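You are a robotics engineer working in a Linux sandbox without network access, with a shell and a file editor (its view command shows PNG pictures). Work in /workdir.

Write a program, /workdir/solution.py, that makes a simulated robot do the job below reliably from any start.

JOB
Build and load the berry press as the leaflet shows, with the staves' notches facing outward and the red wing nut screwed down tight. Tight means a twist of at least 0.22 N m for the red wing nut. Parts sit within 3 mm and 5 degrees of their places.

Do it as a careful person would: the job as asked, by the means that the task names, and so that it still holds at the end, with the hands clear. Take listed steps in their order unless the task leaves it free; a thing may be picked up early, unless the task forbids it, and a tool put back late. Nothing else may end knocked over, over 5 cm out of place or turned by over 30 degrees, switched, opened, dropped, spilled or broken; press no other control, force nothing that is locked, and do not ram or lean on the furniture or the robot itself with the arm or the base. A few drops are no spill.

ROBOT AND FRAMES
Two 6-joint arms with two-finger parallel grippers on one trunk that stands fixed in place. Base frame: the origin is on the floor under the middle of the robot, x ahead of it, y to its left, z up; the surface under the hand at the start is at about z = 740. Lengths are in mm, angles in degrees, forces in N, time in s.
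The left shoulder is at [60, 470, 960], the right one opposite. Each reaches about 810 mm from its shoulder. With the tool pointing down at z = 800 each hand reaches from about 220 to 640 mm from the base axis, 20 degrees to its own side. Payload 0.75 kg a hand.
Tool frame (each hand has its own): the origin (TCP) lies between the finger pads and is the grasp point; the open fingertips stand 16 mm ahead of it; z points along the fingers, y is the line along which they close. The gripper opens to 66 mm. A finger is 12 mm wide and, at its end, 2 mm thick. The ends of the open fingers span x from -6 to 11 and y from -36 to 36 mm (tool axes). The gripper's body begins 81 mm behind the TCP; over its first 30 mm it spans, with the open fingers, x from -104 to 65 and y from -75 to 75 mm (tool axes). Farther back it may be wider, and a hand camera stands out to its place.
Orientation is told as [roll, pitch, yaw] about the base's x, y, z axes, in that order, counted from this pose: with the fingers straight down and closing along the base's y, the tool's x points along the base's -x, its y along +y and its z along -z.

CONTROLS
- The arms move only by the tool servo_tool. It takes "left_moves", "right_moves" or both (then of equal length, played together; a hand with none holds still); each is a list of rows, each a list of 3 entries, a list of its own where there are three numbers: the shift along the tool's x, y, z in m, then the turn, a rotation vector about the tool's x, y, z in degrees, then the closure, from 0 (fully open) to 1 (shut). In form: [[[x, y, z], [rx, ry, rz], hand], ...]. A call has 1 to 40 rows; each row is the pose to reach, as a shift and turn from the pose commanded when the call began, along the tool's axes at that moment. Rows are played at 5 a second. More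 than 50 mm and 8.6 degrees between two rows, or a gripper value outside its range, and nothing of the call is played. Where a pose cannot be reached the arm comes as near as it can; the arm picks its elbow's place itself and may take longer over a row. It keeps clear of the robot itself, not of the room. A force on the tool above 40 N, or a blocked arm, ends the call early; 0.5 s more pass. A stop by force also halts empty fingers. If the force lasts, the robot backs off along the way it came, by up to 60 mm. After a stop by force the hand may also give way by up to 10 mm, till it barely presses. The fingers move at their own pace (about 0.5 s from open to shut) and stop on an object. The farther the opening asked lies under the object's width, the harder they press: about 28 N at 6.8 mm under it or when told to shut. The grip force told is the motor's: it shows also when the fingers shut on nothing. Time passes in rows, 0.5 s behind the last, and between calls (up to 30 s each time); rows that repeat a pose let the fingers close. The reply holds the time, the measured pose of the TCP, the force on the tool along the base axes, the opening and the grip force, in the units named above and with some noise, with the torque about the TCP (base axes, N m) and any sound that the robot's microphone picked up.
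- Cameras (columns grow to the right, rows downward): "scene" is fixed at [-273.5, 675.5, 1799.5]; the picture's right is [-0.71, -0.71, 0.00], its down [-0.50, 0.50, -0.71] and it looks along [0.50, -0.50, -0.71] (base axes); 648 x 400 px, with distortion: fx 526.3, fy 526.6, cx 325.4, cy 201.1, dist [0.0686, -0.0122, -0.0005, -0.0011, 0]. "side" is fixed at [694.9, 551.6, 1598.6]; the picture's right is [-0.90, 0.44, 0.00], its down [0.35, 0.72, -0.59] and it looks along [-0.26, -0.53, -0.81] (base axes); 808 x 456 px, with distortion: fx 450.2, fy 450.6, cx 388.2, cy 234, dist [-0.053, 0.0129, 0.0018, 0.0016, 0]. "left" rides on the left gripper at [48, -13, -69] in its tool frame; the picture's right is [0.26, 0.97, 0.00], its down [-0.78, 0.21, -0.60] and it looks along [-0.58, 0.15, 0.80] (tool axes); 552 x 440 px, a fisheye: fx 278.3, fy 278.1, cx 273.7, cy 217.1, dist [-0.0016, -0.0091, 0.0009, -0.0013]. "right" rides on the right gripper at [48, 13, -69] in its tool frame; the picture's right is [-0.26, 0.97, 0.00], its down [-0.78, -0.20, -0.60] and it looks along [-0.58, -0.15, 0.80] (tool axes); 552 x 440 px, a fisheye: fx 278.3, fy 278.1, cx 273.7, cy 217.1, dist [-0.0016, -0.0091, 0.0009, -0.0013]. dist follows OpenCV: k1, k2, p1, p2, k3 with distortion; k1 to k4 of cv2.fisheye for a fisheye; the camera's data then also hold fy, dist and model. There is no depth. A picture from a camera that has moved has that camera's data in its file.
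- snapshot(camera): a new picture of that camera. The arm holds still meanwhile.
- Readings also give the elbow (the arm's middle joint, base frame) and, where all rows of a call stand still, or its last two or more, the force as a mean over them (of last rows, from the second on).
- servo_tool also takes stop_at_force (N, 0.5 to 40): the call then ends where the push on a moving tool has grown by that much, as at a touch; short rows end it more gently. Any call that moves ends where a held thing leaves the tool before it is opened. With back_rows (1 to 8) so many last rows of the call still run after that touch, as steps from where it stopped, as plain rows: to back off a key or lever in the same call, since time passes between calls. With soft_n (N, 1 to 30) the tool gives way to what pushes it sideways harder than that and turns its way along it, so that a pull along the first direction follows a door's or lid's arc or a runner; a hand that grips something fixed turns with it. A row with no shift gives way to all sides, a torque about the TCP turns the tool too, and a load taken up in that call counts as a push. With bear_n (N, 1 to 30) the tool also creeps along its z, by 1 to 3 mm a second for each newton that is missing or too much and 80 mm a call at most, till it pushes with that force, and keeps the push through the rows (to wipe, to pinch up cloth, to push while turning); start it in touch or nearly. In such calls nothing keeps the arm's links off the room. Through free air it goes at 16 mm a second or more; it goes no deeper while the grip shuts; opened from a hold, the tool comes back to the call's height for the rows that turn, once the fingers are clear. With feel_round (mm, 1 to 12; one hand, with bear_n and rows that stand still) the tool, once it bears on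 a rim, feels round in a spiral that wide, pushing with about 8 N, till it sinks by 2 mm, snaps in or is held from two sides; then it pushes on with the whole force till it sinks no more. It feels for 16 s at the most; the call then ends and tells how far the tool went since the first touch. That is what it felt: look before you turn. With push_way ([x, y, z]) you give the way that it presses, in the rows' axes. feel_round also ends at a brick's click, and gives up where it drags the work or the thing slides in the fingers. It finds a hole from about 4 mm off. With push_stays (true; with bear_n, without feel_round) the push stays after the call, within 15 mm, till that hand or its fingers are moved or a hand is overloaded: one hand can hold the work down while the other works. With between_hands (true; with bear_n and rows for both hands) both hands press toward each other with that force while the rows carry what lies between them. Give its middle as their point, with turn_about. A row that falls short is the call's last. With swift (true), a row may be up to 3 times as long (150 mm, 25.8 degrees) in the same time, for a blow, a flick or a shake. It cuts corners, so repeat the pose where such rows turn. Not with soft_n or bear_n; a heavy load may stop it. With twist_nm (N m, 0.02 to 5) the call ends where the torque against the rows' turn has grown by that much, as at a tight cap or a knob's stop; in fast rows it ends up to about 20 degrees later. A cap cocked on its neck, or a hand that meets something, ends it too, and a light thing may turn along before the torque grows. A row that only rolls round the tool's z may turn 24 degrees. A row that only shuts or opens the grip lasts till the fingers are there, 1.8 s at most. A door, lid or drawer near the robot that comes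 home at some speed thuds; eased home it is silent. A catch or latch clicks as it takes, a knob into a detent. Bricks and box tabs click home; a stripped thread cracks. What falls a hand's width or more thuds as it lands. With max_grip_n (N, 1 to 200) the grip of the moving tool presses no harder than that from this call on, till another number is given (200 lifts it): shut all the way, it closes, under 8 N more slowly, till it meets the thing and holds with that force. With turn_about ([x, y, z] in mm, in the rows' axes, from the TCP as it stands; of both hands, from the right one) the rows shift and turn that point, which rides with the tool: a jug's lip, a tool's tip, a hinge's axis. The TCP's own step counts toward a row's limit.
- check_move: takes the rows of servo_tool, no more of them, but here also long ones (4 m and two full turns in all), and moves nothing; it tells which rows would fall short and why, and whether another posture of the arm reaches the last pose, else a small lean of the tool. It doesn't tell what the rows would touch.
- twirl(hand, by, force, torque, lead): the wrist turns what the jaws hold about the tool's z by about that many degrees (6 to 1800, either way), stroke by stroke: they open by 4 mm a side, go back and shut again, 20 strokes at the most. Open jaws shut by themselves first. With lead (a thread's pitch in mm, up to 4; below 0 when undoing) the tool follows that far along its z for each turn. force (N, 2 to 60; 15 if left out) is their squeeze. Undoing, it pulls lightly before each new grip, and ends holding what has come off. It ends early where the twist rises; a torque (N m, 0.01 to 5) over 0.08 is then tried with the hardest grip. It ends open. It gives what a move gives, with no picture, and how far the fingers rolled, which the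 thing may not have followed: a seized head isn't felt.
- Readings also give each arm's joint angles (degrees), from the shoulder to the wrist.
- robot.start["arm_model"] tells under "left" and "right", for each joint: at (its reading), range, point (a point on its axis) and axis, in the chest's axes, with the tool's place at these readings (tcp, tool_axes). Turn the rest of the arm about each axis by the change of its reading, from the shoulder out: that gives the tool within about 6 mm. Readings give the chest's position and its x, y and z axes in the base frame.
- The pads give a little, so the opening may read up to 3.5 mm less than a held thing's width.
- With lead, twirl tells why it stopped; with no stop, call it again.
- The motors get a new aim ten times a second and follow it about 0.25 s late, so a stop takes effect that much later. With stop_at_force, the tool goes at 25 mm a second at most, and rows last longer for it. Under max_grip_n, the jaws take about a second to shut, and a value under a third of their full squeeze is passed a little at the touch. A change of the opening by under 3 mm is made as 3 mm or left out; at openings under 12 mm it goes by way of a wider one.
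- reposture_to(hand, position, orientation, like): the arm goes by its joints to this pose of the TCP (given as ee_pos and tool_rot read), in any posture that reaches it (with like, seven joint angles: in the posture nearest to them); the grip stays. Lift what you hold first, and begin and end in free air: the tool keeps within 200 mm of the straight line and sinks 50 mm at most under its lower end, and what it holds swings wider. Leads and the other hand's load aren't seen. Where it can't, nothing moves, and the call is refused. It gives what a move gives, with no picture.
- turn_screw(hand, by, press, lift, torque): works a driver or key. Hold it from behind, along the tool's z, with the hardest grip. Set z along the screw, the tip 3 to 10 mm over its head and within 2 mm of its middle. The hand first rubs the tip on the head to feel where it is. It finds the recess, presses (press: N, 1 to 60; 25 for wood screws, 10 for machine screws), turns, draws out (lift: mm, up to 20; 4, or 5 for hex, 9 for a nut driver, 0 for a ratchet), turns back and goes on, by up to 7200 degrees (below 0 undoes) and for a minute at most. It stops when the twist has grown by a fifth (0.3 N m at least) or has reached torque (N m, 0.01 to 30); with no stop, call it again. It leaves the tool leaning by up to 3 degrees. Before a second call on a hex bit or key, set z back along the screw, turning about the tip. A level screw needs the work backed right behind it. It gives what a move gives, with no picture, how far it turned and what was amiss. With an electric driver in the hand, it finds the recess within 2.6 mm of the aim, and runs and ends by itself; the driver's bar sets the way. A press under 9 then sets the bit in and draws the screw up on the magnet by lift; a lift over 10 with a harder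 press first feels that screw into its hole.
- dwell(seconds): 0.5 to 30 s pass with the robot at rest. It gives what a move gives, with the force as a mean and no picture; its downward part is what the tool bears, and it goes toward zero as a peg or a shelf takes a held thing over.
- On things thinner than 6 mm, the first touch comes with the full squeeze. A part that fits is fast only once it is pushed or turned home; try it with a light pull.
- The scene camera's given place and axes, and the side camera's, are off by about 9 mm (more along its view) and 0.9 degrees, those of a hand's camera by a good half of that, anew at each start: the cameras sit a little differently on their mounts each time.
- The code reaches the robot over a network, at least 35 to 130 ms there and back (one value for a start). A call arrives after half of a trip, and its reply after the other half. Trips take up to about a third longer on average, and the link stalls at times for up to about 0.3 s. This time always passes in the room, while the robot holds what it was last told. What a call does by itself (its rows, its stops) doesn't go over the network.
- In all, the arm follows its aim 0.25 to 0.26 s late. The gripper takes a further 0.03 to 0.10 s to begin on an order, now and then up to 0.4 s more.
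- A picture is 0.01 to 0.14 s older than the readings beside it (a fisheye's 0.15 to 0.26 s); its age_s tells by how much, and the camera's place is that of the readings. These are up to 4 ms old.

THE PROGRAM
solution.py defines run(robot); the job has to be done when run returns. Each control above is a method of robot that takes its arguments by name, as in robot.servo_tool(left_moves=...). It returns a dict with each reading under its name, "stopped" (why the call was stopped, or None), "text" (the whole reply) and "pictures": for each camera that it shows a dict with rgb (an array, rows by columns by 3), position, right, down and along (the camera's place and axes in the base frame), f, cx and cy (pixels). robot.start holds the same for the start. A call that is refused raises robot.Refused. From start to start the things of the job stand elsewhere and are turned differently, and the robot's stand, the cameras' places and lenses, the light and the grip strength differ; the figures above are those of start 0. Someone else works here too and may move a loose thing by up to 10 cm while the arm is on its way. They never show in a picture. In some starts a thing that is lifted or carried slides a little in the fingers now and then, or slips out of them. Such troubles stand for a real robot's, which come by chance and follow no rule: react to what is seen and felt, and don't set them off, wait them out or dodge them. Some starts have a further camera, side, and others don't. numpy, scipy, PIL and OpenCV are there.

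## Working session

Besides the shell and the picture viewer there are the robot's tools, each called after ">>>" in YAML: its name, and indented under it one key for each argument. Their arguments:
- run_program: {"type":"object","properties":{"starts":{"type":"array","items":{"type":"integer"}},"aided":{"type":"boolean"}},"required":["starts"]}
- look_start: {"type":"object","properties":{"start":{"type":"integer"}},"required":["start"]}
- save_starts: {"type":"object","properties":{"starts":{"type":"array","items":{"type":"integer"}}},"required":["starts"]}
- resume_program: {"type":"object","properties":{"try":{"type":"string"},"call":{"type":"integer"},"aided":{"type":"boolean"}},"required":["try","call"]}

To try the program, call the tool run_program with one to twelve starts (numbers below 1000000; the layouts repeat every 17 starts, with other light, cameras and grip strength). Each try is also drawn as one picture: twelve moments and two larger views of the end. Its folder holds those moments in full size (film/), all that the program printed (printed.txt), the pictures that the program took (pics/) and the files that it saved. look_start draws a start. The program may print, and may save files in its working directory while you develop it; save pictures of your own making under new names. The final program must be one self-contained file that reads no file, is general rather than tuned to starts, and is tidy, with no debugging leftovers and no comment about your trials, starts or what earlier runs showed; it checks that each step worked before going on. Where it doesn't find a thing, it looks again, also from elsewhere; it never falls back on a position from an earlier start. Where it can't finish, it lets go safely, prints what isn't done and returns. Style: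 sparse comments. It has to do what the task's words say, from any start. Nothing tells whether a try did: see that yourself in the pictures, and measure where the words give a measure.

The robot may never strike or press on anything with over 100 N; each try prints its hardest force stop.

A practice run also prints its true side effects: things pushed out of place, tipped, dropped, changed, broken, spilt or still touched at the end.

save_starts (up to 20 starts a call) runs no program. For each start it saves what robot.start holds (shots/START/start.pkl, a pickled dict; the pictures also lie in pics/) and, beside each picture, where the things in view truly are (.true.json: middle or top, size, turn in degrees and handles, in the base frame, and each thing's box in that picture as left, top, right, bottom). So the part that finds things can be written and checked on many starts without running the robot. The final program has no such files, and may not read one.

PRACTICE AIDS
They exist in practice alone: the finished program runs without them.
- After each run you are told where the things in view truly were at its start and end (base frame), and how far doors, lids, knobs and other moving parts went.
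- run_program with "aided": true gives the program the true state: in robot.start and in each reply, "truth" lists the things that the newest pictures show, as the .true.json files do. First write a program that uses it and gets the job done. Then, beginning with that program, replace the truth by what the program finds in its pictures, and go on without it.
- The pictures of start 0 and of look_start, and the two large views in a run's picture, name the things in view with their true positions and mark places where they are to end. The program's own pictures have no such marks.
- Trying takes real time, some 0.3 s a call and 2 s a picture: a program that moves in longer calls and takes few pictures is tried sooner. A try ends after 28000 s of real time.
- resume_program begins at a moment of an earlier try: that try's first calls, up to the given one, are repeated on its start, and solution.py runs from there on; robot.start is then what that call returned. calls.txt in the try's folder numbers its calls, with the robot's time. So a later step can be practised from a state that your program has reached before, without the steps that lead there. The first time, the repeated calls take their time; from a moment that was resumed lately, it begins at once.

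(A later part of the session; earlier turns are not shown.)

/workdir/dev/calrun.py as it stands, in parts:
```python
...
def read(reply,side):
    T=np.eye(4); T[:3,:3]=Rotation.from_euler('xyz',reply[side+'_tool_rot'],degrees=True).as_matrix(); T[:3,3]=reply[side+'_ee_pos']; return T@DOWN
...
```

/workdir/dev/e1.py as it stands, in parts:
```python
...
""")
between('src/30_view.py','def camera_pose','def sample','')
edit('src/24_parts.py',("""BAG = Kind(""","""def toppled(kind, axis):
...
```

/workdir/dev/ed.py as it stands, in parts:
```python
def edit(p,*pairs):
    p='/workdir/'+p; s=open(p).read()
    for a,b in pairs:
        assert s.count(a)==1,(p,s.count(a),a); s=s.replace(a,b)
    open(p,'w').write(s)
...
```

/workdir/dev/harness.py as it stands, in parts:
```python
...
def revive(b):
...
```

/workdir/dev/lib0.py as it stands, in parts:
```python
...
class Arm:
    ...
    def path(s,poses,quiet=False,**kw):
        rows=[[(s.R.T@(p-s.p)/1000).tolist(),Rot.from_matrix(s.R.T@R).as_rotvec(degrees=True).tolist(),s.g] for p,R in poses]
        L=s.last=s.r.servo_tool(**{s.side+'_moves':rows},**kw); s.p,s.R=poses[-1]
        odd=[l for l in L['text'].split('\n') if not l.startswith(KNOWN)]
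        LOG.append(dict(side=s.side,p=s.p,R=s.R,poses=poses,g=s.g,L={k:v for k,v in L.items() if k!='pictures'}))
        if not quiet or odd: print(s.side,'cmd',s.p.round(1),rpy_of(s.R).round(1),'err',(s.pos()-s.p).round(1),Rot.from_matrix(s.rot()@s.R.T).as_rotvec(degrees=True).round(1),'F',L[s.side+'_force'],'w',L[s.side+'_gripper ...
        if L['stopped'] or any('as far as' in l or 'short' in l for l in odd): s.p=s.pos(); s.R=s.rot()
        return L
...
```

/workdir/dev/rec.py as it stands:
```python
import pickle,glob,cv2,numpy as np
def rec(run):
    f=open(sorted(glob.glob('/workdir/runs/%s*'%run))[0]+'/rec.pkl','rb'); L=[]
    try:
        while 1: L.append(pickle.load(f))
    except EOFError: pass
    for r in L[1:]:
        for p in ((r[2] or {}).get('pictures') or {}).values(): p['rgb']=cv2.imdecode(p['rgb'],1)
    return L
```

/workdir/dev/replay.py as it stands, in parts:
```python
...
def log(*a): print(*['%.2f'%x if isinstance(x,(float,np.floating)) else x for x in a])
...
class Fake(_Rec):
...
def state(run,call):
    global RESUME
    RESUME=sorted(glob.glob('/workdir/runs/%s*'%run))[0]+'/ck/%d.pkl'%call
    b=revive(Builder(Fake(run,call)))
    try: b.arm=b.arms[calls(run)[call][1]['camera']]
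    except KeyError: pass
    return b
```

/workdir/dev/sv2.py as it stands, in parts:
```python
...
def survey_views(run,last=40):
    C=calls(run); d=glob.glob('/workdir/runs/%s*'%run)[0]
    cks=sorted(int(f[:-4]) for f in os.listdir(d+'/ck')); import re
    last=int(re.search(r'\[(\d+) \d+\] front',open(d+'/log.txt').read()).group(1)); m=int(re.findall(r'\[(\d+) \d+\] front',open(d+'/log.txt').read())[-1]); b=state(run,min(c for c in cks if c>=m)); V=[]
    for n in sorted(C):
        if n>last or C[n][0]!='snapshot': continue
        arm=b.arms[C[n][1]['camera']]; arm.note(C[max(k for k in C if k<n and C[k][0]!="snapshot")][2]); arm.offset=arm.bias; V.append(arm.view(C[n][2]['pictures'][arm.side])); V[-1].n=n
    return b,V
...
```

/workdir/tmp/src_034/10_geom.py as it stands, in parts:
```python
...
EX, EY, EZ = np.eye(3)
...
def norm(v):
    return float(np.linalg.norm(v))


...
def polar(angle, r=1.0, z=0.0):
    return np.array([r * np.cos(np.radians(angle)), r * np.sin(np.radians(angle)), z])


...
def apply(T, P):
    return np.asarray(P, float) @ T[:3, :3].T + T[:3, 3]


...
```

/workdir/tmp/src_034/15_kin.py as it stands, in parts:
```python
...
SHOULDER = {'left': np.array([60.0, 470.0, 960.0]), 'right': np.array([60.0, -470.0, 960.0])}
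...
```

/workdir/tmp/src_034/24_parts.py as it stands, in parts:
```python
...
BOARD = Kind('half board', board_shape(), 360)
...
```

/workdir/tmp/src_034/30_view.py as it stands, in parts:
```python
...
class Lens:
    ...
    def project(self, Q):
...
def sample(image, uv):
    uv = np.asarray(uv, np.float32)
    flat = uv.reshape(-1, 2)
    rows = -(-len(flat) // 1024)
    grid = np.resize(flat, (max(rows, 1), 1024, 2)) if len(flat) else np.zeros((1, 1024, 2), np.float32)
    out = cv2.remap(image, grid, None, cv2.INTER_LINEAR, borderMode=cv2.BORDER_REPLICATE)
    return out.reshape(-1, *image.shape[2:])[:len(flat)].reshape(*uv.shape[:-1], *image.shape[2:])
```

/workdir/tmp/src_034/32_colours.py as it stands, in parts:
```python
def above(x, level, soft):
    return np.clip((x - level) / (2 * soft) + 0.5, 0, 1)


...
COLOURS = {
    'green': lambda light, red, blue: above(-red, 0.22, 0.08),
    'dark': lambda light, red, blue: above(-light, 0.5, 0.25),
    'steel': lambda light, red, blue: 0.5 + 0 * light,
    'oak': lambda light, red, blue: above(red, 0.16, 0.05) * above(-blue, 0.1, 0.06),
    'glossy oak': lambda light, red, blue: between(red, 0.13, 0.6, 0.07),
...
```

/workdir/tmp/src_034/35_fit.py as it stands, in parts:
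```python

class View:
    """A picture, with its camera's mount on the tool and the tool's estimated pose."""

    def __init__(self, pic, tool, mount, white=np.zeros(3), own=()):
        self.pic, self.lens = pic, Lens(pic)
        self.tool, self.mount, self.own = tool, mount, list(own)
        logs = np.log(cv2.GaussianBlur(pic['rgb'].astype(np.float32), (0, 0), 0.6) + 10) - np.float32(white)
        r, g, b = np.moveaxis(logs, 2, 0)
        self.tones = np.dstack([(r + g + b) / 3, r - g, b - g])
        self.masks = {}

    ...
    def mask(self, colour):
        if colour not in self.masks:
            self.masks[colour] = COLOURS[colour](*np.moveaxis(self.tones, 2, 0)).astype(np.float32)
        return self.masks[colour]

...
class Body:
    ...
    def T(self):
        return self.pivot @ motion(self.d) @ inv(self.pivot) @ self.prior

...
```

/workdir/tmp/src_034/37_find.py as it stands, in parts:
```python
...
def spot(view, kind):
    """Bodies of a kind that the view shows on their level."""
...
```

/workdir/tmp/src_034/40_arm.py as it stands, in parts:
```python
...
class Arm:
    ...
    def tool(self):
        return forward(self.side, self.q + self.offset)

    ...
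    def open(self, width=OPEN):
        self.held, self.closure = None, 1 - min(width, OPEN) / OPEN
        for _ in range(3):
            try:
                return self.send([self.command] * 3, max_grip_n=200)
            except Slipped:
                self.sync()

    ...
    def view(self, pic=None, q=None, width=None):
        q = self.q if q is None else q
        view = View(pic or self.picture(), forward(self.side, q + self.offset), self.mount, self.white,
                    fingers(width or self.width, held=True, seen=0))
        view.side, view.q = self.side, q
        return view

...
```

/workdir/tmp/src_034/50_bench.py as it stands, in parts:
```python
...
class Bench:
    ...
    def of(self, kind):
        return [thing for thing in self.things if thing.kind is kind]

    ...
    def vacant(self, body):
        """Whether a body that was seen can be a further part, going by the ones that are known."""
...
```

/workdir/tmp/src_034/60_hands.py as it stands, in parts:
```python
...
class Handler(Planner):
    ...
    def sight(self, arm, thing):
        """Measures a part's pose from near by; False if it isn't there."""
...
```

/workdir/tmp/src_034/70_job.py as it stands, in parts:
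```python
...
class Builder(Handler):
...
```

```bash
cd /workdir && ls runs/034_start88 && cat dev/pm.py && cd dev && cat > /workdir/tmp/t.py <<'EOF'
import sys; sys.path.insert(0,'/workdir/dev')
from replay import *
b=state('034_start88',617); v=b.arm.view()
L=[v.pic['rgb'][::-1,::-1,::-1]]
for c in ('beech','near beech','shaded beech'): L.append(np.dstack([255*v.mask(c)[::-1,::-1]]*3).astype(np.uint8))
cv2.imwrite('/workdir/tmp/a.png',np.vstack([np.hstack(L[:2]),np.hstack(L[2:])]))
t=[t for t in b.of(BOARD) if abs(t.T[0,3]-376)<5][0]
for name,P in (('top',[polar(a,40,13.7)-26.5*EY for a in (20,55,90,125,160)]),('table',[polar(a,70,0)-26.5*EY for a in (20,55,90,125,160,270)])):
    print(name,np.round(sample(v.tones,v.project(apply(t.T,P))),2).tolist())
print(b.arm.white, b.arms['left'].white)
EOF
python3 /workdir/tmp/t.py
```

```text
calls.txt
ck
film
film.png
log.txt
ov
pics
printed.txt
rec.pkl
solution.py
"""pm.py cols scale RUN:call[:back] ... : the snapshot at or before a call (back = earlier ones), with what is known drawn in"""
from replay import *
L=[]
for a in sys.argv[3:]:
    run,c,*k=a.split(':'); C=calls(run); S=[n for n in sorted(C) if n<=int(c) and C[n][0]=='snapshot']; n=S[-1-int(k[0] if k else 0)]
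    p=list(C[n][2]['pictures'].values())[0]; im=draw(p['rgb'],[],s=1)[100:,40:-40].copy(); cv2.putText(im,'%s:%d'%(run[-3:],n),(4,20),0,.7,(0,0,255),2); L.append(im)
out(L,int(sys.argv[1]),s=float(sys.argv[2]))
top [[0.14000000059604645, -0.03999999910593033, 0.07999999821186066], [0.10999999940395355, -0.03999999910593033, -0.019999999552965164], [0.03999999910593033, 0.029999999329447746, -0.10000000149011612], [0.10999999940395355, -0.03999999910593033, -0.019999999552965164], [0.11999999731779099, -0.03999999910593033, 0.0]]
table [[0.05000000074505806, 0.009999999776482582, -0.009999999776482582], [0.10000000149011612, -0.009999999776482582, 0.0], [0.09000000357627869, -0.009999999776482582, -0.009999999776482582], [0.10999999940395355, -0.019999999552965164, 0.019999999552965164], [0.07000000029802322, -0.009999999776482582, 0.009999999776482582], [0.14000000059604645, -0.03999999910593033, 0.07999999821186066]]
[5.5 5.4 5.3] [5.3 5.2 5. ]
```

View /workdir/tmp/a.png

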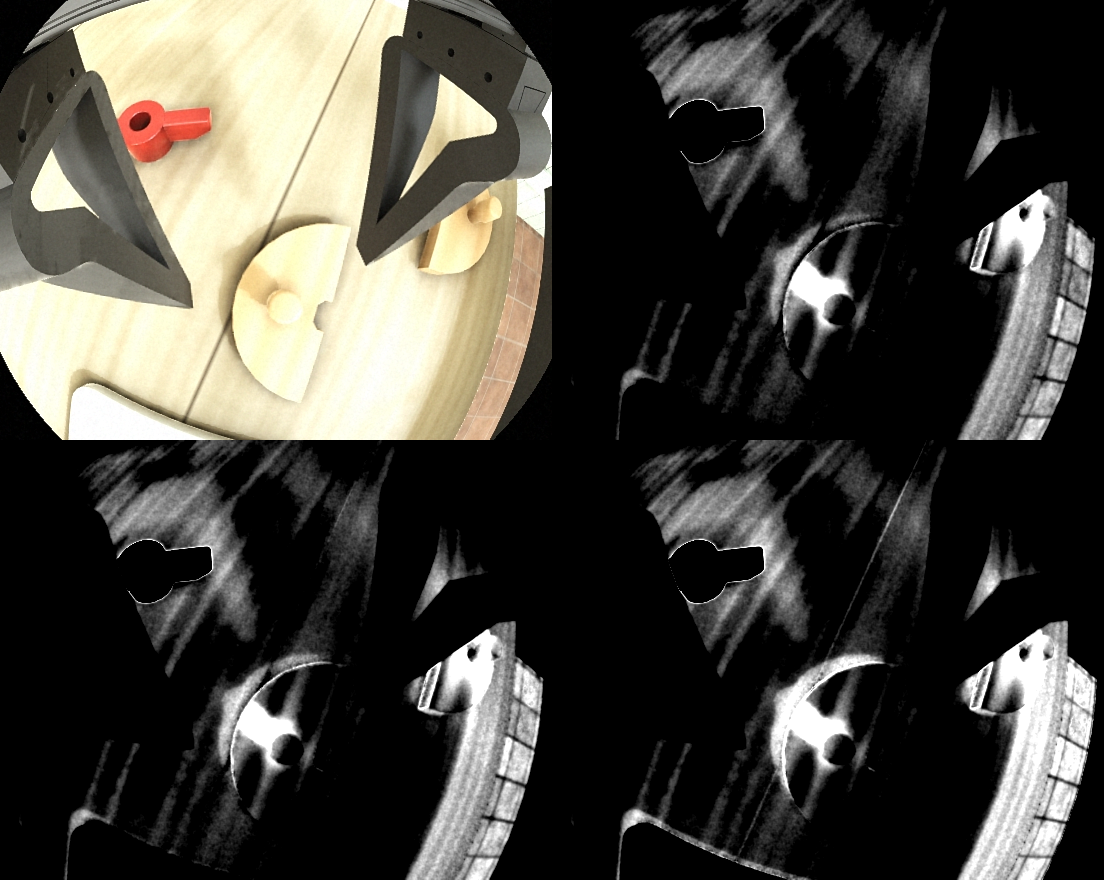

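```bash
cd /workdir/dev && cat > /workdir/tmp/t.py <<'EOF'
import sys; sys.path.insert(0,'/workdir/dev')
from replay import *
rows=[]
for d in sorted(glob.glob('/workdir/runs/0[23][0-9]_start*')):
    if not os.path.exists(d+'/ck') or int(os.path.basename(d)[:3])<26: continue
    cks=sorted(int(os.path.basename(f)[:-4]) for f in glob.glob(d+'/ck/*.pkl')); c=[k for k in cks if k>48]
    if not c: continue
    RESUME=d+'/ck/%d.pkl'%c[0]
    try: b=revive(Builder(Fake('',0)))
    except Exception as e: continue
    import re
    sc=re.findall(r'sight half board score (\S+) merit (\S+)',open(d+'/log.txt').read())[:3]
    for s in SHOULDER: rows.append((np.exp(b.arms[s].white)-10,os.path.basename(d),s,sc))
rows.sort(key=lambda r:-r[0][0])
print(len(rows))
for r in rows[:22]+rows[-4:]: print(r[0].round(),*r[1:])
EOF
python3 /workdir/tmp/t.py; cat sv3.py
```

```text
114
[-9. -9. -9.] 026_start48 left [('0.65', '0.39'), ('0.74', '0.35'), ('0.69', '0.38')]
[-9. -9. -9.] 026_start48 right [('0.65', '0.39'), ('0.74', '0.35'), ('0.69', '0.38')]
[-9. -9. -9.] 026_start49 left [('0.66', '0.53'), ('0.77', '0.57'), ('0.78', '0.65')]
[-9. -9. -9.] 026_start49 right [('0.66', '0.53'), ('0.77', '0.57'), ('0.78', '0.65')]
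[-9. -9. -9.] 026_start50 left [('0.71', '0.31'), ('0.70', '0.60'), ('0.67', '0.45')]
[-9. -9. -9.] 026_start50 right [('0.71', '0.31'), ('0.70', '0.60'), ('0.67', '0.45')]
[-9. -9. -9.] 026_start51 left [('0.69', '0.47'), ('0.66', '0.23'), ('0.77', '0.47')]
[-9. -9. -9.] 026_start51 right [('0.69', '0.47'), ('0.66', '0.23'), ('0.77', '0.47')]
[-9. -9. -9.] 026_start52 left [('0.70', '0.27'), ('0.69', '0.22'), ('0.63', '0.37')]
[-9. -9. -9.] 026_start52 right [('0.70', '0.27'), ('0.69', '0.22'), ('0.63', '0.37')]
[-9. -9. -9.] 026_start53 left [('0.64', '0.55'), ('0.78', '0.65'), ('0.76', '0.61')]
[-9. -9. -9.] 026_start53 right [('0.64', '0.55'), ('0.78', '0.65'), ('0.76', '0.61')]
[-9. -9. -9.] 027_start54 left [('0.79', '0.57'), ('0.68', '0.50')]
[-9. -9. -9.] 027_start54 right [('0.79', '0.57'), ('0.68', '0.50')]
[-9. -9. -9.] 027_start55 left [('0.03', '0.00'), ('0.70', '0.63'), ('0.78', '0.63')]
[-9. -9. -9.] 027_start55 right [('0.03', '0.00'), ('0.70', '0.63'), ('0.78', '0.63')]
[-9. -9. -9.] 027_start56 left [('0.76', '0.51'), ('0.71', '0.60'), ('0.13', '0.00')]
[-9. -9. -9.] 027_start56 right [('0.76', '0.51'), ('0.71', '0.60'), ('0.13', '0.00')]
[-9. -9. -9.] 027_start57 left [('0.71', '0.40'), ('0.76', '0.41'), ('0.46', '0.14')]
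[-9. -9. -9.] 027_start57 right [('0.71', '0.40'), ('0.76', '0.41'), ('0.46', '0.14')]
[-9. -9. -9.] 027_start58 left [('0.73', '0.45'), ('0.66', '0.23')]
[-9. -9. -9.] 027_start58 right [('0.73', '0.45'), ('0.66', '0.23')]
[-9. -9. -9.] 034_start88 left [('0.33', '0.04')]
[-9. -9. -9.] 034_start88 right [('0.33', '0.04')]
[-9. -9. -9.] 034_start89 left [('0.65', '0.54'), ('0.75', '0.50'), ('0.61', '0.38')]
[-9. -9. -9.] 034_start89 right [('0.65', '0.54'), ('0.75', '0.50'), ('0.61', '0.38')]
from sv2 import *
import sv2
VAR={'k17':COLOURS['beech'],'k35':lambda light, red, blue: above(red - blue + 0.35 * light, 0.085, 0.07) * above(-red, -0.21, 0.04),
 'k28':lambda light, red, blue: above(red - blue + np.maximum(0.28 * light, 0.35 * light), 0.085, 0.07) * above(-red, -0.21, 0.04)}
runs=[os.path.basename(d) for d in sorted(glob.glob('/workdir/runs/02[78]_*')+glob.glob('/workdir/runs/03[12]_*'))][int(sys.argv[1])::2]
for run in runs:
    try: b,V=survey_views(run)
    except Exception as e: print(run,'x',repr(e)[:40]); continue
    b.things=[t for t in b.things if t.kind is not BOARD]; s=''
    for name,f in VAR.items():
        COLOURS['beech']=f
        for v in V: v.masks.pop('beech',None)
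        B=sorted((x for v in V for x in spot(v,BOARD) if b.vacant(x)),key=lambda x:-x.merit); K=[]
        for x in B:
            if all(norm(x.T[:2,3]-y.T[:2,3])>50 for y in K): K.append(x)
        s+=' | '+' '.join('%.2f'%x.merit for x in K[:3]).ljust(14)
    print(run[4:].replace('start','').ljust(4),s,flush=True)
```

```bash
cd /workdir/dev && cat > /workdir/tmp/t.py <<'EOF'
import sys,re; sys.path.insert(0,'/workdir/dev')
from replay import *
rows=[]
for d in sorted(glob.glob('/workdir/runs/0[23][0-9]_start*')):
    if not os.path.exists(d+'/ck') or int(os.path.basename(d)[:3])<22: continue
    cks=sorted(int(os.path.basename(f)[:-4]) for f in glob.glob(d+'/ck/*.pkl')); c=[k for k in cks if k>48]
    if not c: continue
    import replay; replay.RESUME=d+'/ck/%d.pkl'%c[0]
    try: b=revive(Builder(Fake('',0)))
    except Exception as e: continue
    sc=re.findall(r'sight half board score (\S+) merit (\S+)',open(d+'/log.txt').read())[:3]
    for s in ['right']: rows.append((np.exp(b.arms[s].white)-10,os.path.basename(d),(np.exp(b.arms['left'].white)-10).round(),' '.join('/'.join(x) for x in sc)))
rows=list({r[1][4:]:r for r in rows}.values()); rows.sort(key=lambda r:-r[0][0])
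print(len(rows))
for r in rows[:16]+rows[-4:]: print(r[0].round(),*r[1:])
print(sorted(int(r[2][0]) for r in rows))
EOF
python3 /workdir/tmp/t.py; cat sv2.py sv.py | head -40
```

```text
73
[236. 227. 192.] 034_start88 [196. 182. 150.] 0.33/0.04
[228. 194. 150.] 028_start64 [176. 159. 128.] 0.60/0.13 0.74/0.38 0.66/0.34
[221. 196. 161.] 024_start34 [210. 199. 175.] 0.65/0.28 0.59/0.14 0.68/0.27
[209. 186. 151.] 027_start58 [191. 179. 153.] 0.73/0.45 0.66/0.23
[204. 178. 149.] 024_start41 [206. 194. 171.] 0.77/0.61 0.69/0.31
[204. 187. 154.] 034_start84 [174. 157. 127.] 0.78/0.64 0.74/0.53
[198. 184. 146.] 030_start69 [220. 210. 181.] 
[196. 180. 147.] 024_start38 [174. 159. 132.] 0.68/0.49 0.75/0.53 0.67/0.40
[196. 179. 145.] 027_start57 [164. 145. 111.] 0.71/0.40 0.76/0.41 0.46/0.14
[196. 181. 144.] 031_start74 [185. 166. 128.] 0.72/0.46 0.69/0.23 0.70/0.29
[195. 172. 129.] 026_start50 [184. 167. 129.] 0.71/0.31 0.70/0.60 0.67/0.45
[193. 181. 147.] 028_start61 [212. 200. 167.] 0.74/0.48 0.67/0.25 0.76/0.50
[193. 173. 134.] 032_start105 [209. 201. 165.] 0.45/0.17 0.69/0.51 0.28/0.06
[192. 176. 135.] 028_start65 [177. 155. 114.] 
[192. 167. 127.] 033_start110 [202. 192. 163.] 0.61/0.41
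[191. 174. 138.] 025_start45 [209. 194. 164.] 0.70/0.27 0.52/0.14 0.67/0.25
[141. 118.  83.] 030_start70 [138. 117.  83.] 
[140. 126.  97.] 022_start33 [170. 152. 115.] 0.77/0.56 0.78/0.73 0.77/0.68
[135. 115.  84.] 024_start35 [141. 124.  93.] 0.83/0.74 0.80/0.64 0.71/0.66
[130. 124. 101.] 032_start108 [120. 113.  92.] 0.69/0.67 0.64/0.59 0.66/0.58
[115, 120, 128, 135, 136, 138, 138, 141, 141, 146, 147, 147, 151, 151, 154, 154, 155, 156, 157, 158, 158, 160, 162, 163, 164, 165, 166, 169, 169, 170, 170, 170, 172, 173, 173, 174, 174, 175, 176, 176, 176, 177, 177, 178, 179, 180, 184, 185, 185, 185, 187, 187, 189, 189, 189, 189, 191, 192, 196, 197, 199, 202, 203, 204, 206, 208, 209, 209, 210, 212, 217, 220, 222]
from replay import *
def survey_views(run,last=40):
    C=calls(run); d=glob.glob('/workdir/runs/%s*'%run)[0]
    cks=sorted(int(f[:-4]) for f in os.listdir(d+'/ck')); import re
    last=int(re.search(r'\[(\d+) \d+\] front',open(d+'/log.txt').read()).group(1)); m=int(re.findall(r'\[(\d+) \d+\] front',open(d+'/log.txt').read())[-1]); b=state(run,min(c for c in cks if c>=m)); V=[]
    for n in sorted(C):
        if n>last or C[n][0]!='snapshot': continue
        arm=b.arms[C[n][1]['camera']]; arm.note(C[max(k for k in C if k<n and C[k][0]!="snapshot")][2]); arm.offset=arm.bias; V.append(arm.view(C[n][2]['pictures'][arm.side])); V[-1].n=n
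    return b,V
if __name__=='__main__':
    b,V=survey_views('032_start105')
    for v in V:
        if v.n in (19,21):
            for name,P in (('board',[(250,-538,754),(275,-560,754),(275,-510,754),(240,-545,754)]),('shadow',[(205,-538,740),(215,-470,740),(230,-440,740),(240,-610,740)]),('lit',[(330,-538,740)])):
                print(v.n,name,*[cv2.blur(v.tones,(5,5))[tuple(v.project(np.array(p,float)).astype(int)[::-1].clip(0,439))].round(2).tolist().__repr__().replace('00000','')[:0]+str(np.round(cv2.blur(v.tones,(5,5))[tuple(v.project(np.array(p,float)).astype(int)[::-1].clip(0,439))]*100).astype(int)) for p in P])
"""sv.py RUN colour x y z last : survey views that see a point, with masks"""
from replay import *
run,col=sys.argv[1:3]; p=np.array(list(map(float,sys.argv[3:6]))); last=int(sys.argv[6]); C=calls(run)
cks=sorted(int(f[:-4]) for f in os.listdir(glob.glob('/workdir/runs/%s*'%run)[0]+'/ck')); b=state(run,min(c for c in cks if c>=last)); L=[]
for n in sorted(C):
    if n>last or C[n][0]!='snapshot': continue
    arm=b.arms[C[n][1]['camera']]; arm.note(C[max(k for k in C if k<n and C[k][0]!="snapshot")][2]); arm.offset=arm.bias; v=arm.view(C[n][2]['pictures'][arm.side]); u=v.project(p)
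    if not v.lens.inside(u,10) or sample(v.clear(),u[None])[0]<.5 or norm(p-v.camera[:3,3])>560: continue
    cc=(v.lens.size-u).astype(int); r=100; f=lambda a: np.pad(a,((300,300),(300,300),(0,0)))[cc[1]+300-r:cc[1]+300+r,cc[0]+300-r:cc[0]+300+r].copy()
    a=f(draw(v.pic['rgb'],[],s=1)); cv2.putText(a,str(n),(4,16),0,.6,(0,0,255),2)
    L.append(np.vstack([a,f(np.dstack([(255*v.mask(col)).astype(np.uint8)[::-1,::-1]]*3))]))
    K=[k for k in SEATS if k.shape.colour==col][0]; print(n,[(round(x.merit,2),x.T[:2,3].round()) for x in spot(v,K) if norm(x.T[:2,3]-p[:2])<60],[(q[:2].round(),int(ar)) for q,ar,_ in blobs(v,col,p[2],1000) if norm(q-p)<150])
out(L,7)
```

```bash
cd /workdir && cat > tmp/e5.py <<'EOF'
import sys; sys.path.insert(0,'/workdir/dev')
from ed import *
edit('src/30_view.py',("""            self.masks[colour] = COLOURS[colour](*np.moveaxis(self.tones, 2, 0)).astype(np.float32)
""","""            mask = COLOURS[colour](*np.moveaxis(self.tones, 2, 0))
            self.masks[colour] = np.maximum(mask, self.glare * ('beech' in colour)).astype(np.float32)
"""),
("""        logs = np.log(cv2.GaussianBlur(pic['rgb'].astype(np.float32), (0, 0), 0.6) + 10) - np.float32(white)
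        r, g, b = np.moveaxis(logs, 2, 0)
""","""        rgb = cv2.GaussianBlur(pic['rgb'].astype(np.float32), (0, 0), 0.6)
        r, g, b = np.moveaxis(np.log(rgb + 10) - np.float32(white), 2, 0)
        self.glare = GLARE(rgb)
"""),("class View:","GLARE = lambda rgb: 0\n\n\nclass View:"))
EOF
python3 tmp/e5.py; python3 build.py; cd dev; cat > /workdir/tmp/t.py <<'EOF'
import sys,re; sys.path.insert(0,'/workdir/dev')
from replay import *
import replay
from sv2 import survey_views
V={'none':lambda c:0,
 'R':lambda c:0.6*above(c[...,0],249,4)*(1-above(c[...,2],245,5)),
 'RG':lambda c:(0.45*above(c[...,0],249,4)+0.4*above(c[...,1],249,4))*(1-above(c[...,2],247,5)),
 'RG2':lambda c:(0.3*above(c[...,0],250,3)+0.6*above(c[...,1],248,5))*(1-above(c[...,2],247,5)),
 }
replay.log=lambda *a: print('  ',*['%.2f'%x if isinstance(x,(float,np.floating)) else x for x in a[2:4]],end='') if a[0]=='sight' else 0
for run in ('034_start88','028_start64','024_start34'):
    txt=open('/workdir/runs/%s/log.txt'%run).read()
    for c in re.findall(r'\[(\d+) \d+\] sight half board',txt)[:2]:
        print(run,c)
        for name,f in V.items():
            replay.GLARE=f; b=state(run,int(c)); b.lose=lambda t:0; t=min(b.of(BOARD),key=lambda t:norm(t.T[:3,3]-b.arm.tool[:3,3])); b.sight(b.arm,t); print(' ',name)
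    s=''
    for name,f in V.items():
        replay.GLARE=f; b,W=survey_views(run); b.things=[t for t in b.things if t.kind is not BOARD]
        B=sorted((x for v in W for x in spot(v,BOARD) if b.vacant(x)),key=lambda x:-x.merit); K=[]
        for x in B:
            if all(norm(x.T[:2,3]-y.T[:2,3])>50 for y in K): K.append(x)
        s+=' | '+' '.join('%.2f'%x.merit for x in K[:3]).ljust(14)
    print(s)
EOF
python3 /workdir/tmp/t.py
```

```text
2503 lines
034_start88 617
   score 0.33 merit 0.04 [ 2.4  0.5  0.  -0.  -0.   2.2]  none
   score 0.33 merit 0.04 [ 2.4  0.5  0.  -0.  -0.   2.2]  R
   score 0.33 merit 0.04 [ 2.4  0.5  0.  -0.  -0.   2.2]  RG
   score 0.33 merit 0.04 [ 2.4  0.5  0.  -0.  -0.   2.2]  RG2
 | 0.21 0.08 0.08 | 0.21 0.08 0.08 | 0.21 0.08 0.08 | 0.21 0.08 0.08
028_start64 425
   score 0.68 merit 0.27 [ 1.2 -3.3 -0.  -0.   0.   0.1]  none
   score 0.68 merit 0.27 [ 1.2 -3.3 -0.  -0.   0.   0.1]  R
   score 0.68 merit 0.27 [ 1.2 -3.3 -0.  -0.   0.   0.1]  RG
   score 0.68 merit 0.27 [ 1.2 -3.3 -0.  -0.   0.   0.1]  RG2
028_start64 440
   score 0.77 merit 0.53 [-3.1 -2.  -0.  -0.   0.  -0.2]  none
   score 0.77 merit 0.53 [-3.1 -2.  -0.  -0.   0.  -0.2]  R
   score 0.77 merit 0.53 [-3.1 -2.  -0.  -0.   0.  -0.2]  RG
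   score 0.77 merit 0.53 [-3.1 -2.  -0.  -0.   0.  -0.2]  RG2
 | 0.71 0.68 0.07 | 0.71 0.68 0.07 | 0.71 0.68 0.07 | 0.71 0.68 0.07
024_start34 424
   score 0.65 merit 0.38 [ 1.7 -1.6 -0.  -0.  -0.  -0.5]  none
   score 0.65 merit 0.38 [ 1.7 -1.6 -0.  -0.  -0.  -0.5]  R
   score 0.65 merit 0.38 [ 1.7 -1.6 -0.  -0.  -0.  -0.5]  RG
   score 0.65 merit 0.38 [ 1.7 -1.6 -0.  -0.  -0.  -0.5]  RG2
024_start34 440
   score 0.65 merit 0.46 [ 1.4 -0.7 -0.  -0.  -0.   0.2]  none
   score 0.65 merit 0.46 [ 1.4 -0.7 -0.  -0.  -0.   0.2]  R
   score 0.65 merit 0.46 [ 1.4 -0.7 -0.  -0.  -0.   0.2]  RG
   score 0.65 merit 0.46 [ 1.4 -0.7 -0.  -0.  -0.   0.2]  RG2Traceback (most recent call last):
  File "/workdir/tmp/e5.py", line 3, in <module>
    edit('src/30_view.py',("""            self.masks[colour] = COLOURS[colour](*np.moveaxis(self.tones, 2, 0)).astype(np.float32)
    ~~~~^^^^^^^^^^^^^^^^^^^^^^^^^^^^^^^^^^^^^^^^^^^^^^^^^^^^^^^^^^^^^^^^^^^^^^^^^^^^^^^^^^^^^^^^^^^^^^^^^^^^^^^^^^^^^^^^^^^^^^^^^
    ""","""            mask = COLOURS[colour](*np.moveaxis(self.tones, 2, 0))
    ^^^^^^^^^^^^^^^^^^^^^^^^^^^^^^^^^^^^^^^^^^^^^^^^^^^^^^^^^^^^^^^^^^^^^^^^^
    ...<6 lines>...
            self.glare = GLARE(rgb)
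            ^^^^^^^^^^^^^^^^^^^^^^^
    """),("class View:","GLARE = lambda rgb: 0\n\n\nclass View:"))
    ^^^^^^^^^^^^^^^^^^^^^^^^^^^^^^^^^^^^^^^^^^^^^^^^^^^^^^^^^^^^^^
  File "/workdir/dev/ed.py", line 4, in edit
    assert s.count(a)==1,(p,s.count(a),a); s=s.replace(a,b)
           ^^^^^^^^^^^^^
AssertionError: ('/workdir/src/30_view.py', 0, '            self.masks[colour] = COLOURS[colour](*np.moveaxis(self.tones, 2, 0)).astype(np.float32)\n')
Traceback (most recent call last):
  File "/workdir/tmp/t.py", line 19, in <module>
    replay.GLARE=f; b,W=survey_views(run); b.things=[t for t in b.things if t.kind is not BOARD]
                        ~~~~~~~~~~~~^^^^^
  File "/workdir/dev/sv2.py", line 5, in survey_views
    last=int(re.search(r'\[(\d+) \d+\] front',open(d+'/log.txt').read()).group(1)); m=int(re.findall(r'\[(\d+) \d+\] front',open(d+'/log.txt').read())[-1]); b=state(run,min(c for c in cks if c>=m)); V=[]
             ^^^^^^^^^^^^^^^^^^^^^^^^^^^^^^^^^^^^^^^^^^^^^^^^^^^^^^^^^^^^^^^^^
AttributeError: 'NoneType' object has no attribute 'group'
```

```bash
cd /workdir && sed -i 's#src/30_view.py#src/35_fit.py#' tmp/e5.py && python3 tmp/e5.py; python3 build.py; cd dev; sed -i "s/,'024_start34')/,'030_start69')/" /workdir/tmp/t.py; python3 /workdir/tmp/t.py; grep -E "found|front|group" /workdir/runs/034_start88/log.txt | head -20
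```

```text
2508 lines
034_start88 617
   score 0.33 merit 0.04 [ 2.4  0.5  0.  -0.  -0.   2.2]  none
   score 0.72 merit 0.35 [ 2.4 -0.6 -0.   0.   0.   0.2]  R
   score 0.76 merit 0.53 [ 2.4 -0.5 -0.  -0.   0.   0.2]  RG
   score 0.76 merit 0.57 [ 2.4 -0.5 -0.  -0.   0.   0.2]  RG2
 | 0.21 0.08 0.08 | 0.55 0.42 0.08 | 0.66 0.51 0.08 | 0.68 0.54 0.08
028_start64 425
   score 0.68 merit 0.27 [ 1.2 -3.3 -0.  -0.   0.   0.1]  none
   score 0.78 merit 0.44 [ 1.2 -3.3 -0.  -0.   0.   0.3]  R
   score 0.77 merit 0.38 [ 1.2 -3.3 -0.  -0.   0.   0.3]  RG
   score 0.75 merit 0.33 [ 1.2 -3.3 -0.  -0.   0.   0.2]  RG2
028_start64 440
   score 0.77 merit 0.53 [-3.1 -2.  -0.  -0.   0.  -0.2]  none
   score 0.77 merit 0.53 [-3.1 -2.  -0.  -0.   0.  -0.2]  R
   score 0.77 merit 0.53 [-3.1 -2.  -0.  -0.   0.  -0.2]  RG
   score 0.77 merit 0.53 [-3.1 -2.  -0.  -0.   0.  -0.2]  RG2
 | 0.71 0.68 0.07 | 0.75 0.71 0.08 | 0.73 0.68 0.07 | 0.71 0.68 0.07
 | 0.73 0.65 0.09 | 0.73 0.65 0.09 | 0.73 0.65 0.09 | 0.73 0.65 0.09
[40 57] front 213.50
[40 57] found hoop [378.1 237.6 740.   -0.   -0.   80.8] 0.78
[40 57] group rack [566.  195.  748.   -0.   -0.   90.3] 0.58
[40 57] group tray [ 396.7 -269.5  744.    -0.    -0.    95.9] 0.95
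[40 57] found wing nut [ 503.8 -494.6  740.    -0.    -0.    28.6] 1.10
[40 57] found plate [ 659.9 -360.6  740.     0.     0.    -6. ] 0.59
[40 57] found block [ 524.6 -213.3  740.    -0.    -0.   105.3] 1.07
[40 57] found block [595.8  -9.7 740.    0.   -0.   24.3] 0.94
[40 57] found half board [ 270.5 -544.5  740.    -0.    -0.    95.4] 0.21
[84 159] front 213.50
[84 159] found hoop [375.7 238.1 740.   -0.   -0.   80.6] 0.83
[84 159] group rack [565.3 193.8 748.   -0.   -0.   90.1] 0.62
[84 159] group tray [ 394.4 -270.1  744.    -0.    -0.    95.6] 0.92
[84 159] found wing nut [ 501.3 -493.3  740.    -0.    -0.    28.4] 1.10
[84 159] found plate [ 656.5 -361.4  740.     0.     0.     6. ] 0.65
[84 159] found block [ 523.5 -216.5  740.    -0.     0.   105.7] 1.08
[84 159] found block [595.3 -11.1 740.   -0.    0.   23.3] 1.00
[84 159] found half board [ 269.3 -538.3  740.    -0.    -0.    87.5] 0.33
    raise Unfinished('the ' + kind.name + ' was not found again')
<run_path>.Unfinished: the half board was not found again
```

```bash
cd /workdir && cat > tmp/e6.py <<'EOF'
import sys; sys.path.insert(0,'/workdir/dev')
from ed import *
edit('src/35_fit.py',("GLARE = lambda rgb: 0\n\n\n",""),
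("        self.glare = GLARE(rgb)\n","        self.glare = (above(rgb[..., :2], 249, 4) @ [0.45, 0.4]) * (1 - above(rgb[..., 2], 247, 5))  # pale wood, overexposed\n"))
EOF
python3 tmp/e6.py; awk -F'[][ ]' '$2>=404 && $2<=660' runs/034_start82/log.txt | grep -vE "settled|arrived|^\[[0-9 ]+\] +fit" | cut -c1-150 | head -120
```

```text
[406 723] PLACED hoop score 0.52 [-0.  -0.2 -2.4  0.5 -0.2]
[406 723] seated hoop score 0.49 [ 1.8 -1.2 -0.   0.   0.8] AMISS 
[406 723] plan hoop 0 cost 7.7 120 [26]
[406 723] move right 61 lean 0 [313.2  38.5 867.6] [314.5  40.3 867.6] True
[408 725] sight hoop score 0.52 merit 0.20 [-0.3 -0.1 -0.5  0.  -0.4 -0.3] [-0.4  2.3 -0.3  0.1  0.5  0.2]
[408 725] fine after all hoop [ 1.5 -1.3 -0.5  0.4  0.5] 
[408 725] MARK hoop real 1202
[408 725] plan half board 0 cost 5.5 18 [97, 81]
[408 725] move right 14 lean 24 [ 280.7 -354.5  740. ] [341.9  38.8 852. ] True
[410 729] sight half board score 0.73 merit 0.71 [ 5.5 -4.2  0.  -0.  -0.  -0.4] [-1.7 -2.5 -0.5 -0.2  0.2 -0. ]
[414 735] gripped 14.60 15 29.30 [ 0.  -0.3  0.   0.2  0.1  0.1]
[418 746] grip 0.70 0.73 [-1.3 -0.5 -1.1 -0.7 -0.7 -0. ]
[418 746] aim 0.62  [-0.   3.2  1.4 -0.2 -0.4 -0. ]
[423 753] grip 0.68 0.69 [ 0.   0.  -0.1  0.1  0.4 -0.2]
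[423 753] aim 0.58  [ 0.7 -0.2 -0.5 -0.4  0.2  0.1]
[423 753] gate [-0.1  0.4  3.   0.3 -0.6  0.4]
[424 756] sunk to 32 [ -0.1  -0.6 -35.6  -0.   -0.6   0.5] [-0.3 -1.   2.9]
[425 757] sunk to 32 [  0.2  -0.3 -34.    0.1  -0.6   0.5] [1.4 0.2 2.8]
[426 758] sunk to 32 [ -0.2  -0.1 -31.1   0.   -0.5   0.6] [2.2 3.6 4.5]
[427 759] sunk to 29 [ -0.4  -0.2 -30.8   0.   -0.5   0.5] [-0.6 -2.1  3.7]
[428 759] grip 0.65 0.66 [-0.4  0.1  0.1  0.2  1.8  0. ]
[429 761] sunk to 24 [ -3.1   1.3 -25.4  -0.1  -0.3   0.4] [2.1 0.6 6.4]
[430 761] grip 0.40 0.63 [ 1.  -0.2 -0.6  1.   7.9  1.5]
[430 761] SNAGGED (5.806719882933306, 9.713683936184653)
[433 766] grip 0.69 0.70 [ 0.3 -0.  -0.1  0.1  1.1  0.1]
[433 766] aim 0.61  [-0.   2.5  1.   0.  -0.1 -0.1]
[439 774] grip 0.64 0.65 [ 0.  -0.   0.1  0.   0.7  0.1]
[439 774] aim 0.58  [ 0.4 -0.7  0.1 -0.1  0.3  0.3]
[439 774] gate [-0.1 -0.1 -2.9 -0.6 -0.4 -0.5]
[440 776] sunk to 32 [ -0.5  -0.2 -40.7  -0.6  -0.4  -0.5] [5.7 8.3 1.6]
[441 777] sunk to 32 [ -0.4  -0.3 -37.8  -0.6  -0.4  -0.5] [6.1 8.7 1.9]
[442 778] sunk to 32 [ -0.4  -0.4 -34.6  -0.6  -0.4  -0.6] [5.7 8.8 1.9]
[443 779] sunk to 32 [ -0.9   0.3 -31.1  -0.5  -0.4  -0.6] [6.1 8.3 2.7]
[444 780] sunk to 29 [ -1.2  -0.1 -31.1  -0.7  -0.4  -0.6] [3.5 4.8 2.2]
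[445 780] grip 0.64 0.65 [-0.   0.   0.   0.1  1.9 -0. ]
[448 784] sunk to 24 [ -5.4   3.  -19.6  -0.6  -0.7   0.6] [7.2 7.2 5.4]
[449 784] grip 0.34 0.59 [ 0.9 -0.1 -0.5  1.  14.3  3.6]
[449 784] SNAGGED (14.135608120843118, 28.098226330558695)
[452 793] grip 0.58 0.59 [ 0.5  0.1 -0.7  0.1  0.5 -0.1]
[454 796] sunk to -2 [-0.  -0.   1.6 -0.1 -0.   0. ] [0.7 1.  4.7]
[458 801] plan half board 0 cost 7.1 18 [97, 99]
[458 801] move right 14 lean 24 [ 463. -340.  740.] [341.9  38.8 852. ] True
[460 804] sight half board score 0.78 merit 0.69 [-3.5 -0.4 -0.  -0.  -0.  -0.5] [ 0.5  1.7  2.4  0.1  0.5 -0. ]
[465 812] gripped 14.60 15 29.50 [-0.3 -0.4  1.7 -0.  -0.   0. ]
[468 819] grip 0.53 0.65 [ 1.  -0.5 -0.3 -0.3 -0.9 -0.1]
[468 819] aim 0.60  [-0.7  1.4  0.2 -0.1 -0.4 -0. ]
[477 831] grip 0.70 0.70 [ 0.1 -0.   0.   0.  -0.2  0. ]
[477 831] aim 0.57  [ 0.6 -1.1  0.1 -0.2  0.2 -0.2]
[477 831] gate [-0.7  0.7  1.2  0.3 -0.3 -0. ]
[478 833] sunk to 32 [ -1.    1.7 -37.1   0.5  -0.2   0.1] [1.8 0.3 3.4]
[481 836] sunk to 32 [  1.2  -0.3 -34.4  -0.1  -0.6  -0.4] [ 0.2 -1.6  2.7]
[483 839] sunk to 32 [ -0.9   0.9 -29.9   0.1  -0.4   0.2] [-3.9 -4.9  1.6]
[484 840] sunk to 29 [ -2.2   0.4 -29.8   0.1  -0.   -0.1] [ 0.1 -2.3  2.8]
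[485 840] grip 0.64 0.66 [-0.4  0.1  0.2  0.1  3.2 -0.1]
[490 846] sunk to 24 [ -2.6   1.3 -26.1  -0.4  -0.7  -0. ] [-4.9 -8.5  2.4]
[491 846] grip 0.49 0.65 [ 1.  -0.1 -0.3  0.8  5.9  2.7]
[491 846] SNAGGED (2.9459922886296313, 8.471295479800824)
[494 852] grip 0.70 0.71 [ 0.4 -0.1 -0.2  0.   0.6  0.1]
[494 852] aim 0.60  [-0.   1.1  0.   0.1 -0.   0.1]
[500 859] grip 0.68 0.68 [-0.  -0.1  0.2  0.  -0.4  0. ]
[500 859] aim 0.57  [ 0.7 -0.4  0.5 -0.1  0.3  0.1]
[500 859] gate [-1.   0.2 -0.2  0.4 -0.1 -0.2]
[501 861] sunk to 32 [ -1.9  -0.4 -36.1   0.1  -0.1  -0.1] [ 7.8 10.8  1.8]
[506 867] sunk to 32 [ -0.5  -0.3 -38.1  -0.1  -0.8   0. ] [5.1 5.8 2.3]
[507 868] sunk to 32 [ -0.7  -0.4 -37.1  -0.1  -0.8   0.1] [2.4 2.5 2.2]
[512 873] sunk to 32 [ -1.2  -0.8 -34.6  -0.4  -1.    0.1] [5.9 6.7 2.2]
[516 877] sunk to 32 [ -1.   -0.3 -32.   -0.4  -1.1   0.2] [0.7 0.9 0. ]
[517 878] sunk to 29 [ -2.8   0.4 -29.2  -0.4  -1.    0.2] [ -9.1 -13.   -0.8]
[518 878] grip 0.50 0.66 [ 0.2 -0.2  0.1  0.5  4.5  0.9]
[521 883] sunk to 24 [ -2.6   1.2 -25.5  -0.6  -1.4   0. ] [-0.3 -2.8  3.9]
[522 883] grip 0.46 0.64 [0.6 0.  0.1 0.4 4.9 2. ]
[522 883] SNAGGED (6.518326144295505, 18.634215061387117)
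[525 892] grip 0.62 0.62 [ 0.4 -0.  -0.6 -0.1  0.5 -0.3]
[527 894] sunk to -2 [ 1.5  0.4  1.2 -0.  -0.3  0. ] [0.7 0.6 5.1]
[531 900] plan half board 0 cost 9.1 18 [97, 99]
[531 900] move right 14 lean 24 [ 463. -340.  740.] [341.9  38.8 852. ] True
[533 903] sight half board score 0.82 merit 0.78 [-6.1  1.4 -0.  -0.  -0.  -0.6] [-0.8  2.7  2.4  0.4  0.6 -0.1]
[537 911] gripped 14.60 15 29.10 [-0.6  0.8  0.7  0.1 -0.1  0.1]
[540 918] grip 0.68 0.70 [ 0.5 -0.1 -0.2 -0.3 -1.2  0.6]
[540 918] aim 0.60  [-0.7  0.5  0.2 -0.2 -0.3 -0. ]
[548 929] grip 0.68 0.70 [ 0.2 -0.  -0.1 -0.1 -0.1 -0. ]
[548 929] aim 0.58  [ 0.5 -0.9  0.1 -0.2  0.1 -0.3]
[548 929] gate [-0.7  0.5 -3.2  0.2 -0.3  0.3]
[549 931] sunk to 32 [ -0.2   0.4 -40.6   0.1  -0.4   0.2] [-3.6 -5.   0.2]
[550 932] sunk to 32 [ -0.4   0.3 -36.2   0.2  -0.5   0.2] [1.7 1.7 2.6]
[551 933] sunk to 32 [ -0.4   0.5 -32.2   0.1  -0.4   0. ] [1.1 1.8 3.4]
[552 934] sunk to 29 [ -0.8   0.2 -32.    0.   -0.3  -0. ] [-2.  -3.8  2.1]
[553 934] grip 0.67 0.70 [ 0.7 -0.4  0.3  0.4  1.8 -0.4]
[554 936] sunk to 24 [ -1.8   1.6 -22.6   0.1  -0.3  -0. ] [-1.  -1.6  2.9]
[555 936] grip 0.39 0.67 [ 0.1 -0.   0.1  0.6  6.6  1.2]
[555 936] SNAGGED (2.442031186858897, 7.448876993610867)
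[558 941] grip 0.70 0.71 [ 0.1 -0.  -0.1  0.   0.4  0. ]
[558 941] aim 0.61  [-1.   0.6  0.1  0.2 -0.4 -0.1]
[562 947] grip 0.68 0.67 [ 0.  -0.   0.2 -0.  -0.5  0.1]
[562 947] aim 0.60  [ 1.2 -0.2 -0.4 -0.1  0.3  0.3]
[562 947] gate [-0.9  0.6 -2.   0.5 -0.4 -0.5]
[566 951] grip 0.67 0.67 [-0.  -0.   0.  -0.  -0.1 -0. ]
[566 951] aim 0.58  [ 0.4  0.1 -0.2 -0.1  0.2  0.1]
[566 951] gate [-0.  -0.7  0.3  0.2 -0.1 -0.3]
[567 953] sunk to 32 [ -1.   -0.3 -38.    0.1  -0.2  -0.2] [12.2 16.   0.4]
[571 958] sunk to 32 [ -0.9   1.  -31.5   0.4  -0.1  -0. ] [3.1 5.4 1.6]
[572 959] sunk to 29 [ -1.2   0.6 -31.    0.3  -0.   -0. ] [-4.3 -5.1  0.6]
[573 959] grip 0.68 0.68 [ 0.   0.   0.   0.  -0.   0.1]
[576 963] sunk to 24 [ -2.    1.5 -22.    0.   -0.4   0. ] [-2.1 -3.1  1.1]
[577 963] grip 0.41 0.63 [ 0.4 -0.  -0.1  0.3  7.8  1.2]
[577 963] SNAGGED (5.94757659982296, 15.217808858461407)
[580 972] grip 0.62 0.63 [ 0.5 -0.  -0.6 -0.   0.4 -0.3]
[582 975] sunk to -2 [-0.3  0.1  1.3 -0.2 -0.2  0.3] [ 0.3 -0.3  3.5]
[586 980] plan half board 0 cost 9.6 18 [97, 99]
[586 980] move right 66 lean 0 [ 400.8 -286.7  740. ] [463. -80. 740.] False
[588 984] sight half board score 0.08 merit 0.00 [-5.8  9.5  0.   0.   0.  -0.4] [-2.9  1.3 -0.4  0.2  0.5 -0. ]
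[588 984] LOST half board [ 400.8 -286.7  740. ]
[590 986] search (1.12, array([ 340. , -326.1,  740. , -161.3])) (0.26, array([ 323. , -326.6,  740. ,  160. ]))
[590 986] plan half board 0 cost 10.0 18 [99, 96]
[590 986] move right 44 lean 0 [ 340.  -326.1  740. ] [463. -80. 740.] False
[592 991] sight half board score 0.66 merit 0.63 [-1.9 -2.8 -0.   0.   0.   0.7] [-0.4 -1.4  0.3 -0.1  0.4 -0. ]
[595 996] gripped 14.60 15 29.10 [-0.8 -0.  -0.1  0.4 -0.1 -0.1]
[598 1002] grip 0.65 0.65 [-1.2  0.1 -1.3  0.3 -0.1  0.1]
[601 1006] sunk to -2 [ 2.4  0.7  1.3  0.  -0.5  0.3] [-6.8 -6.   6.3]
[605 1012] plan half board 0 cost 5.4 18 [99, 53]
```

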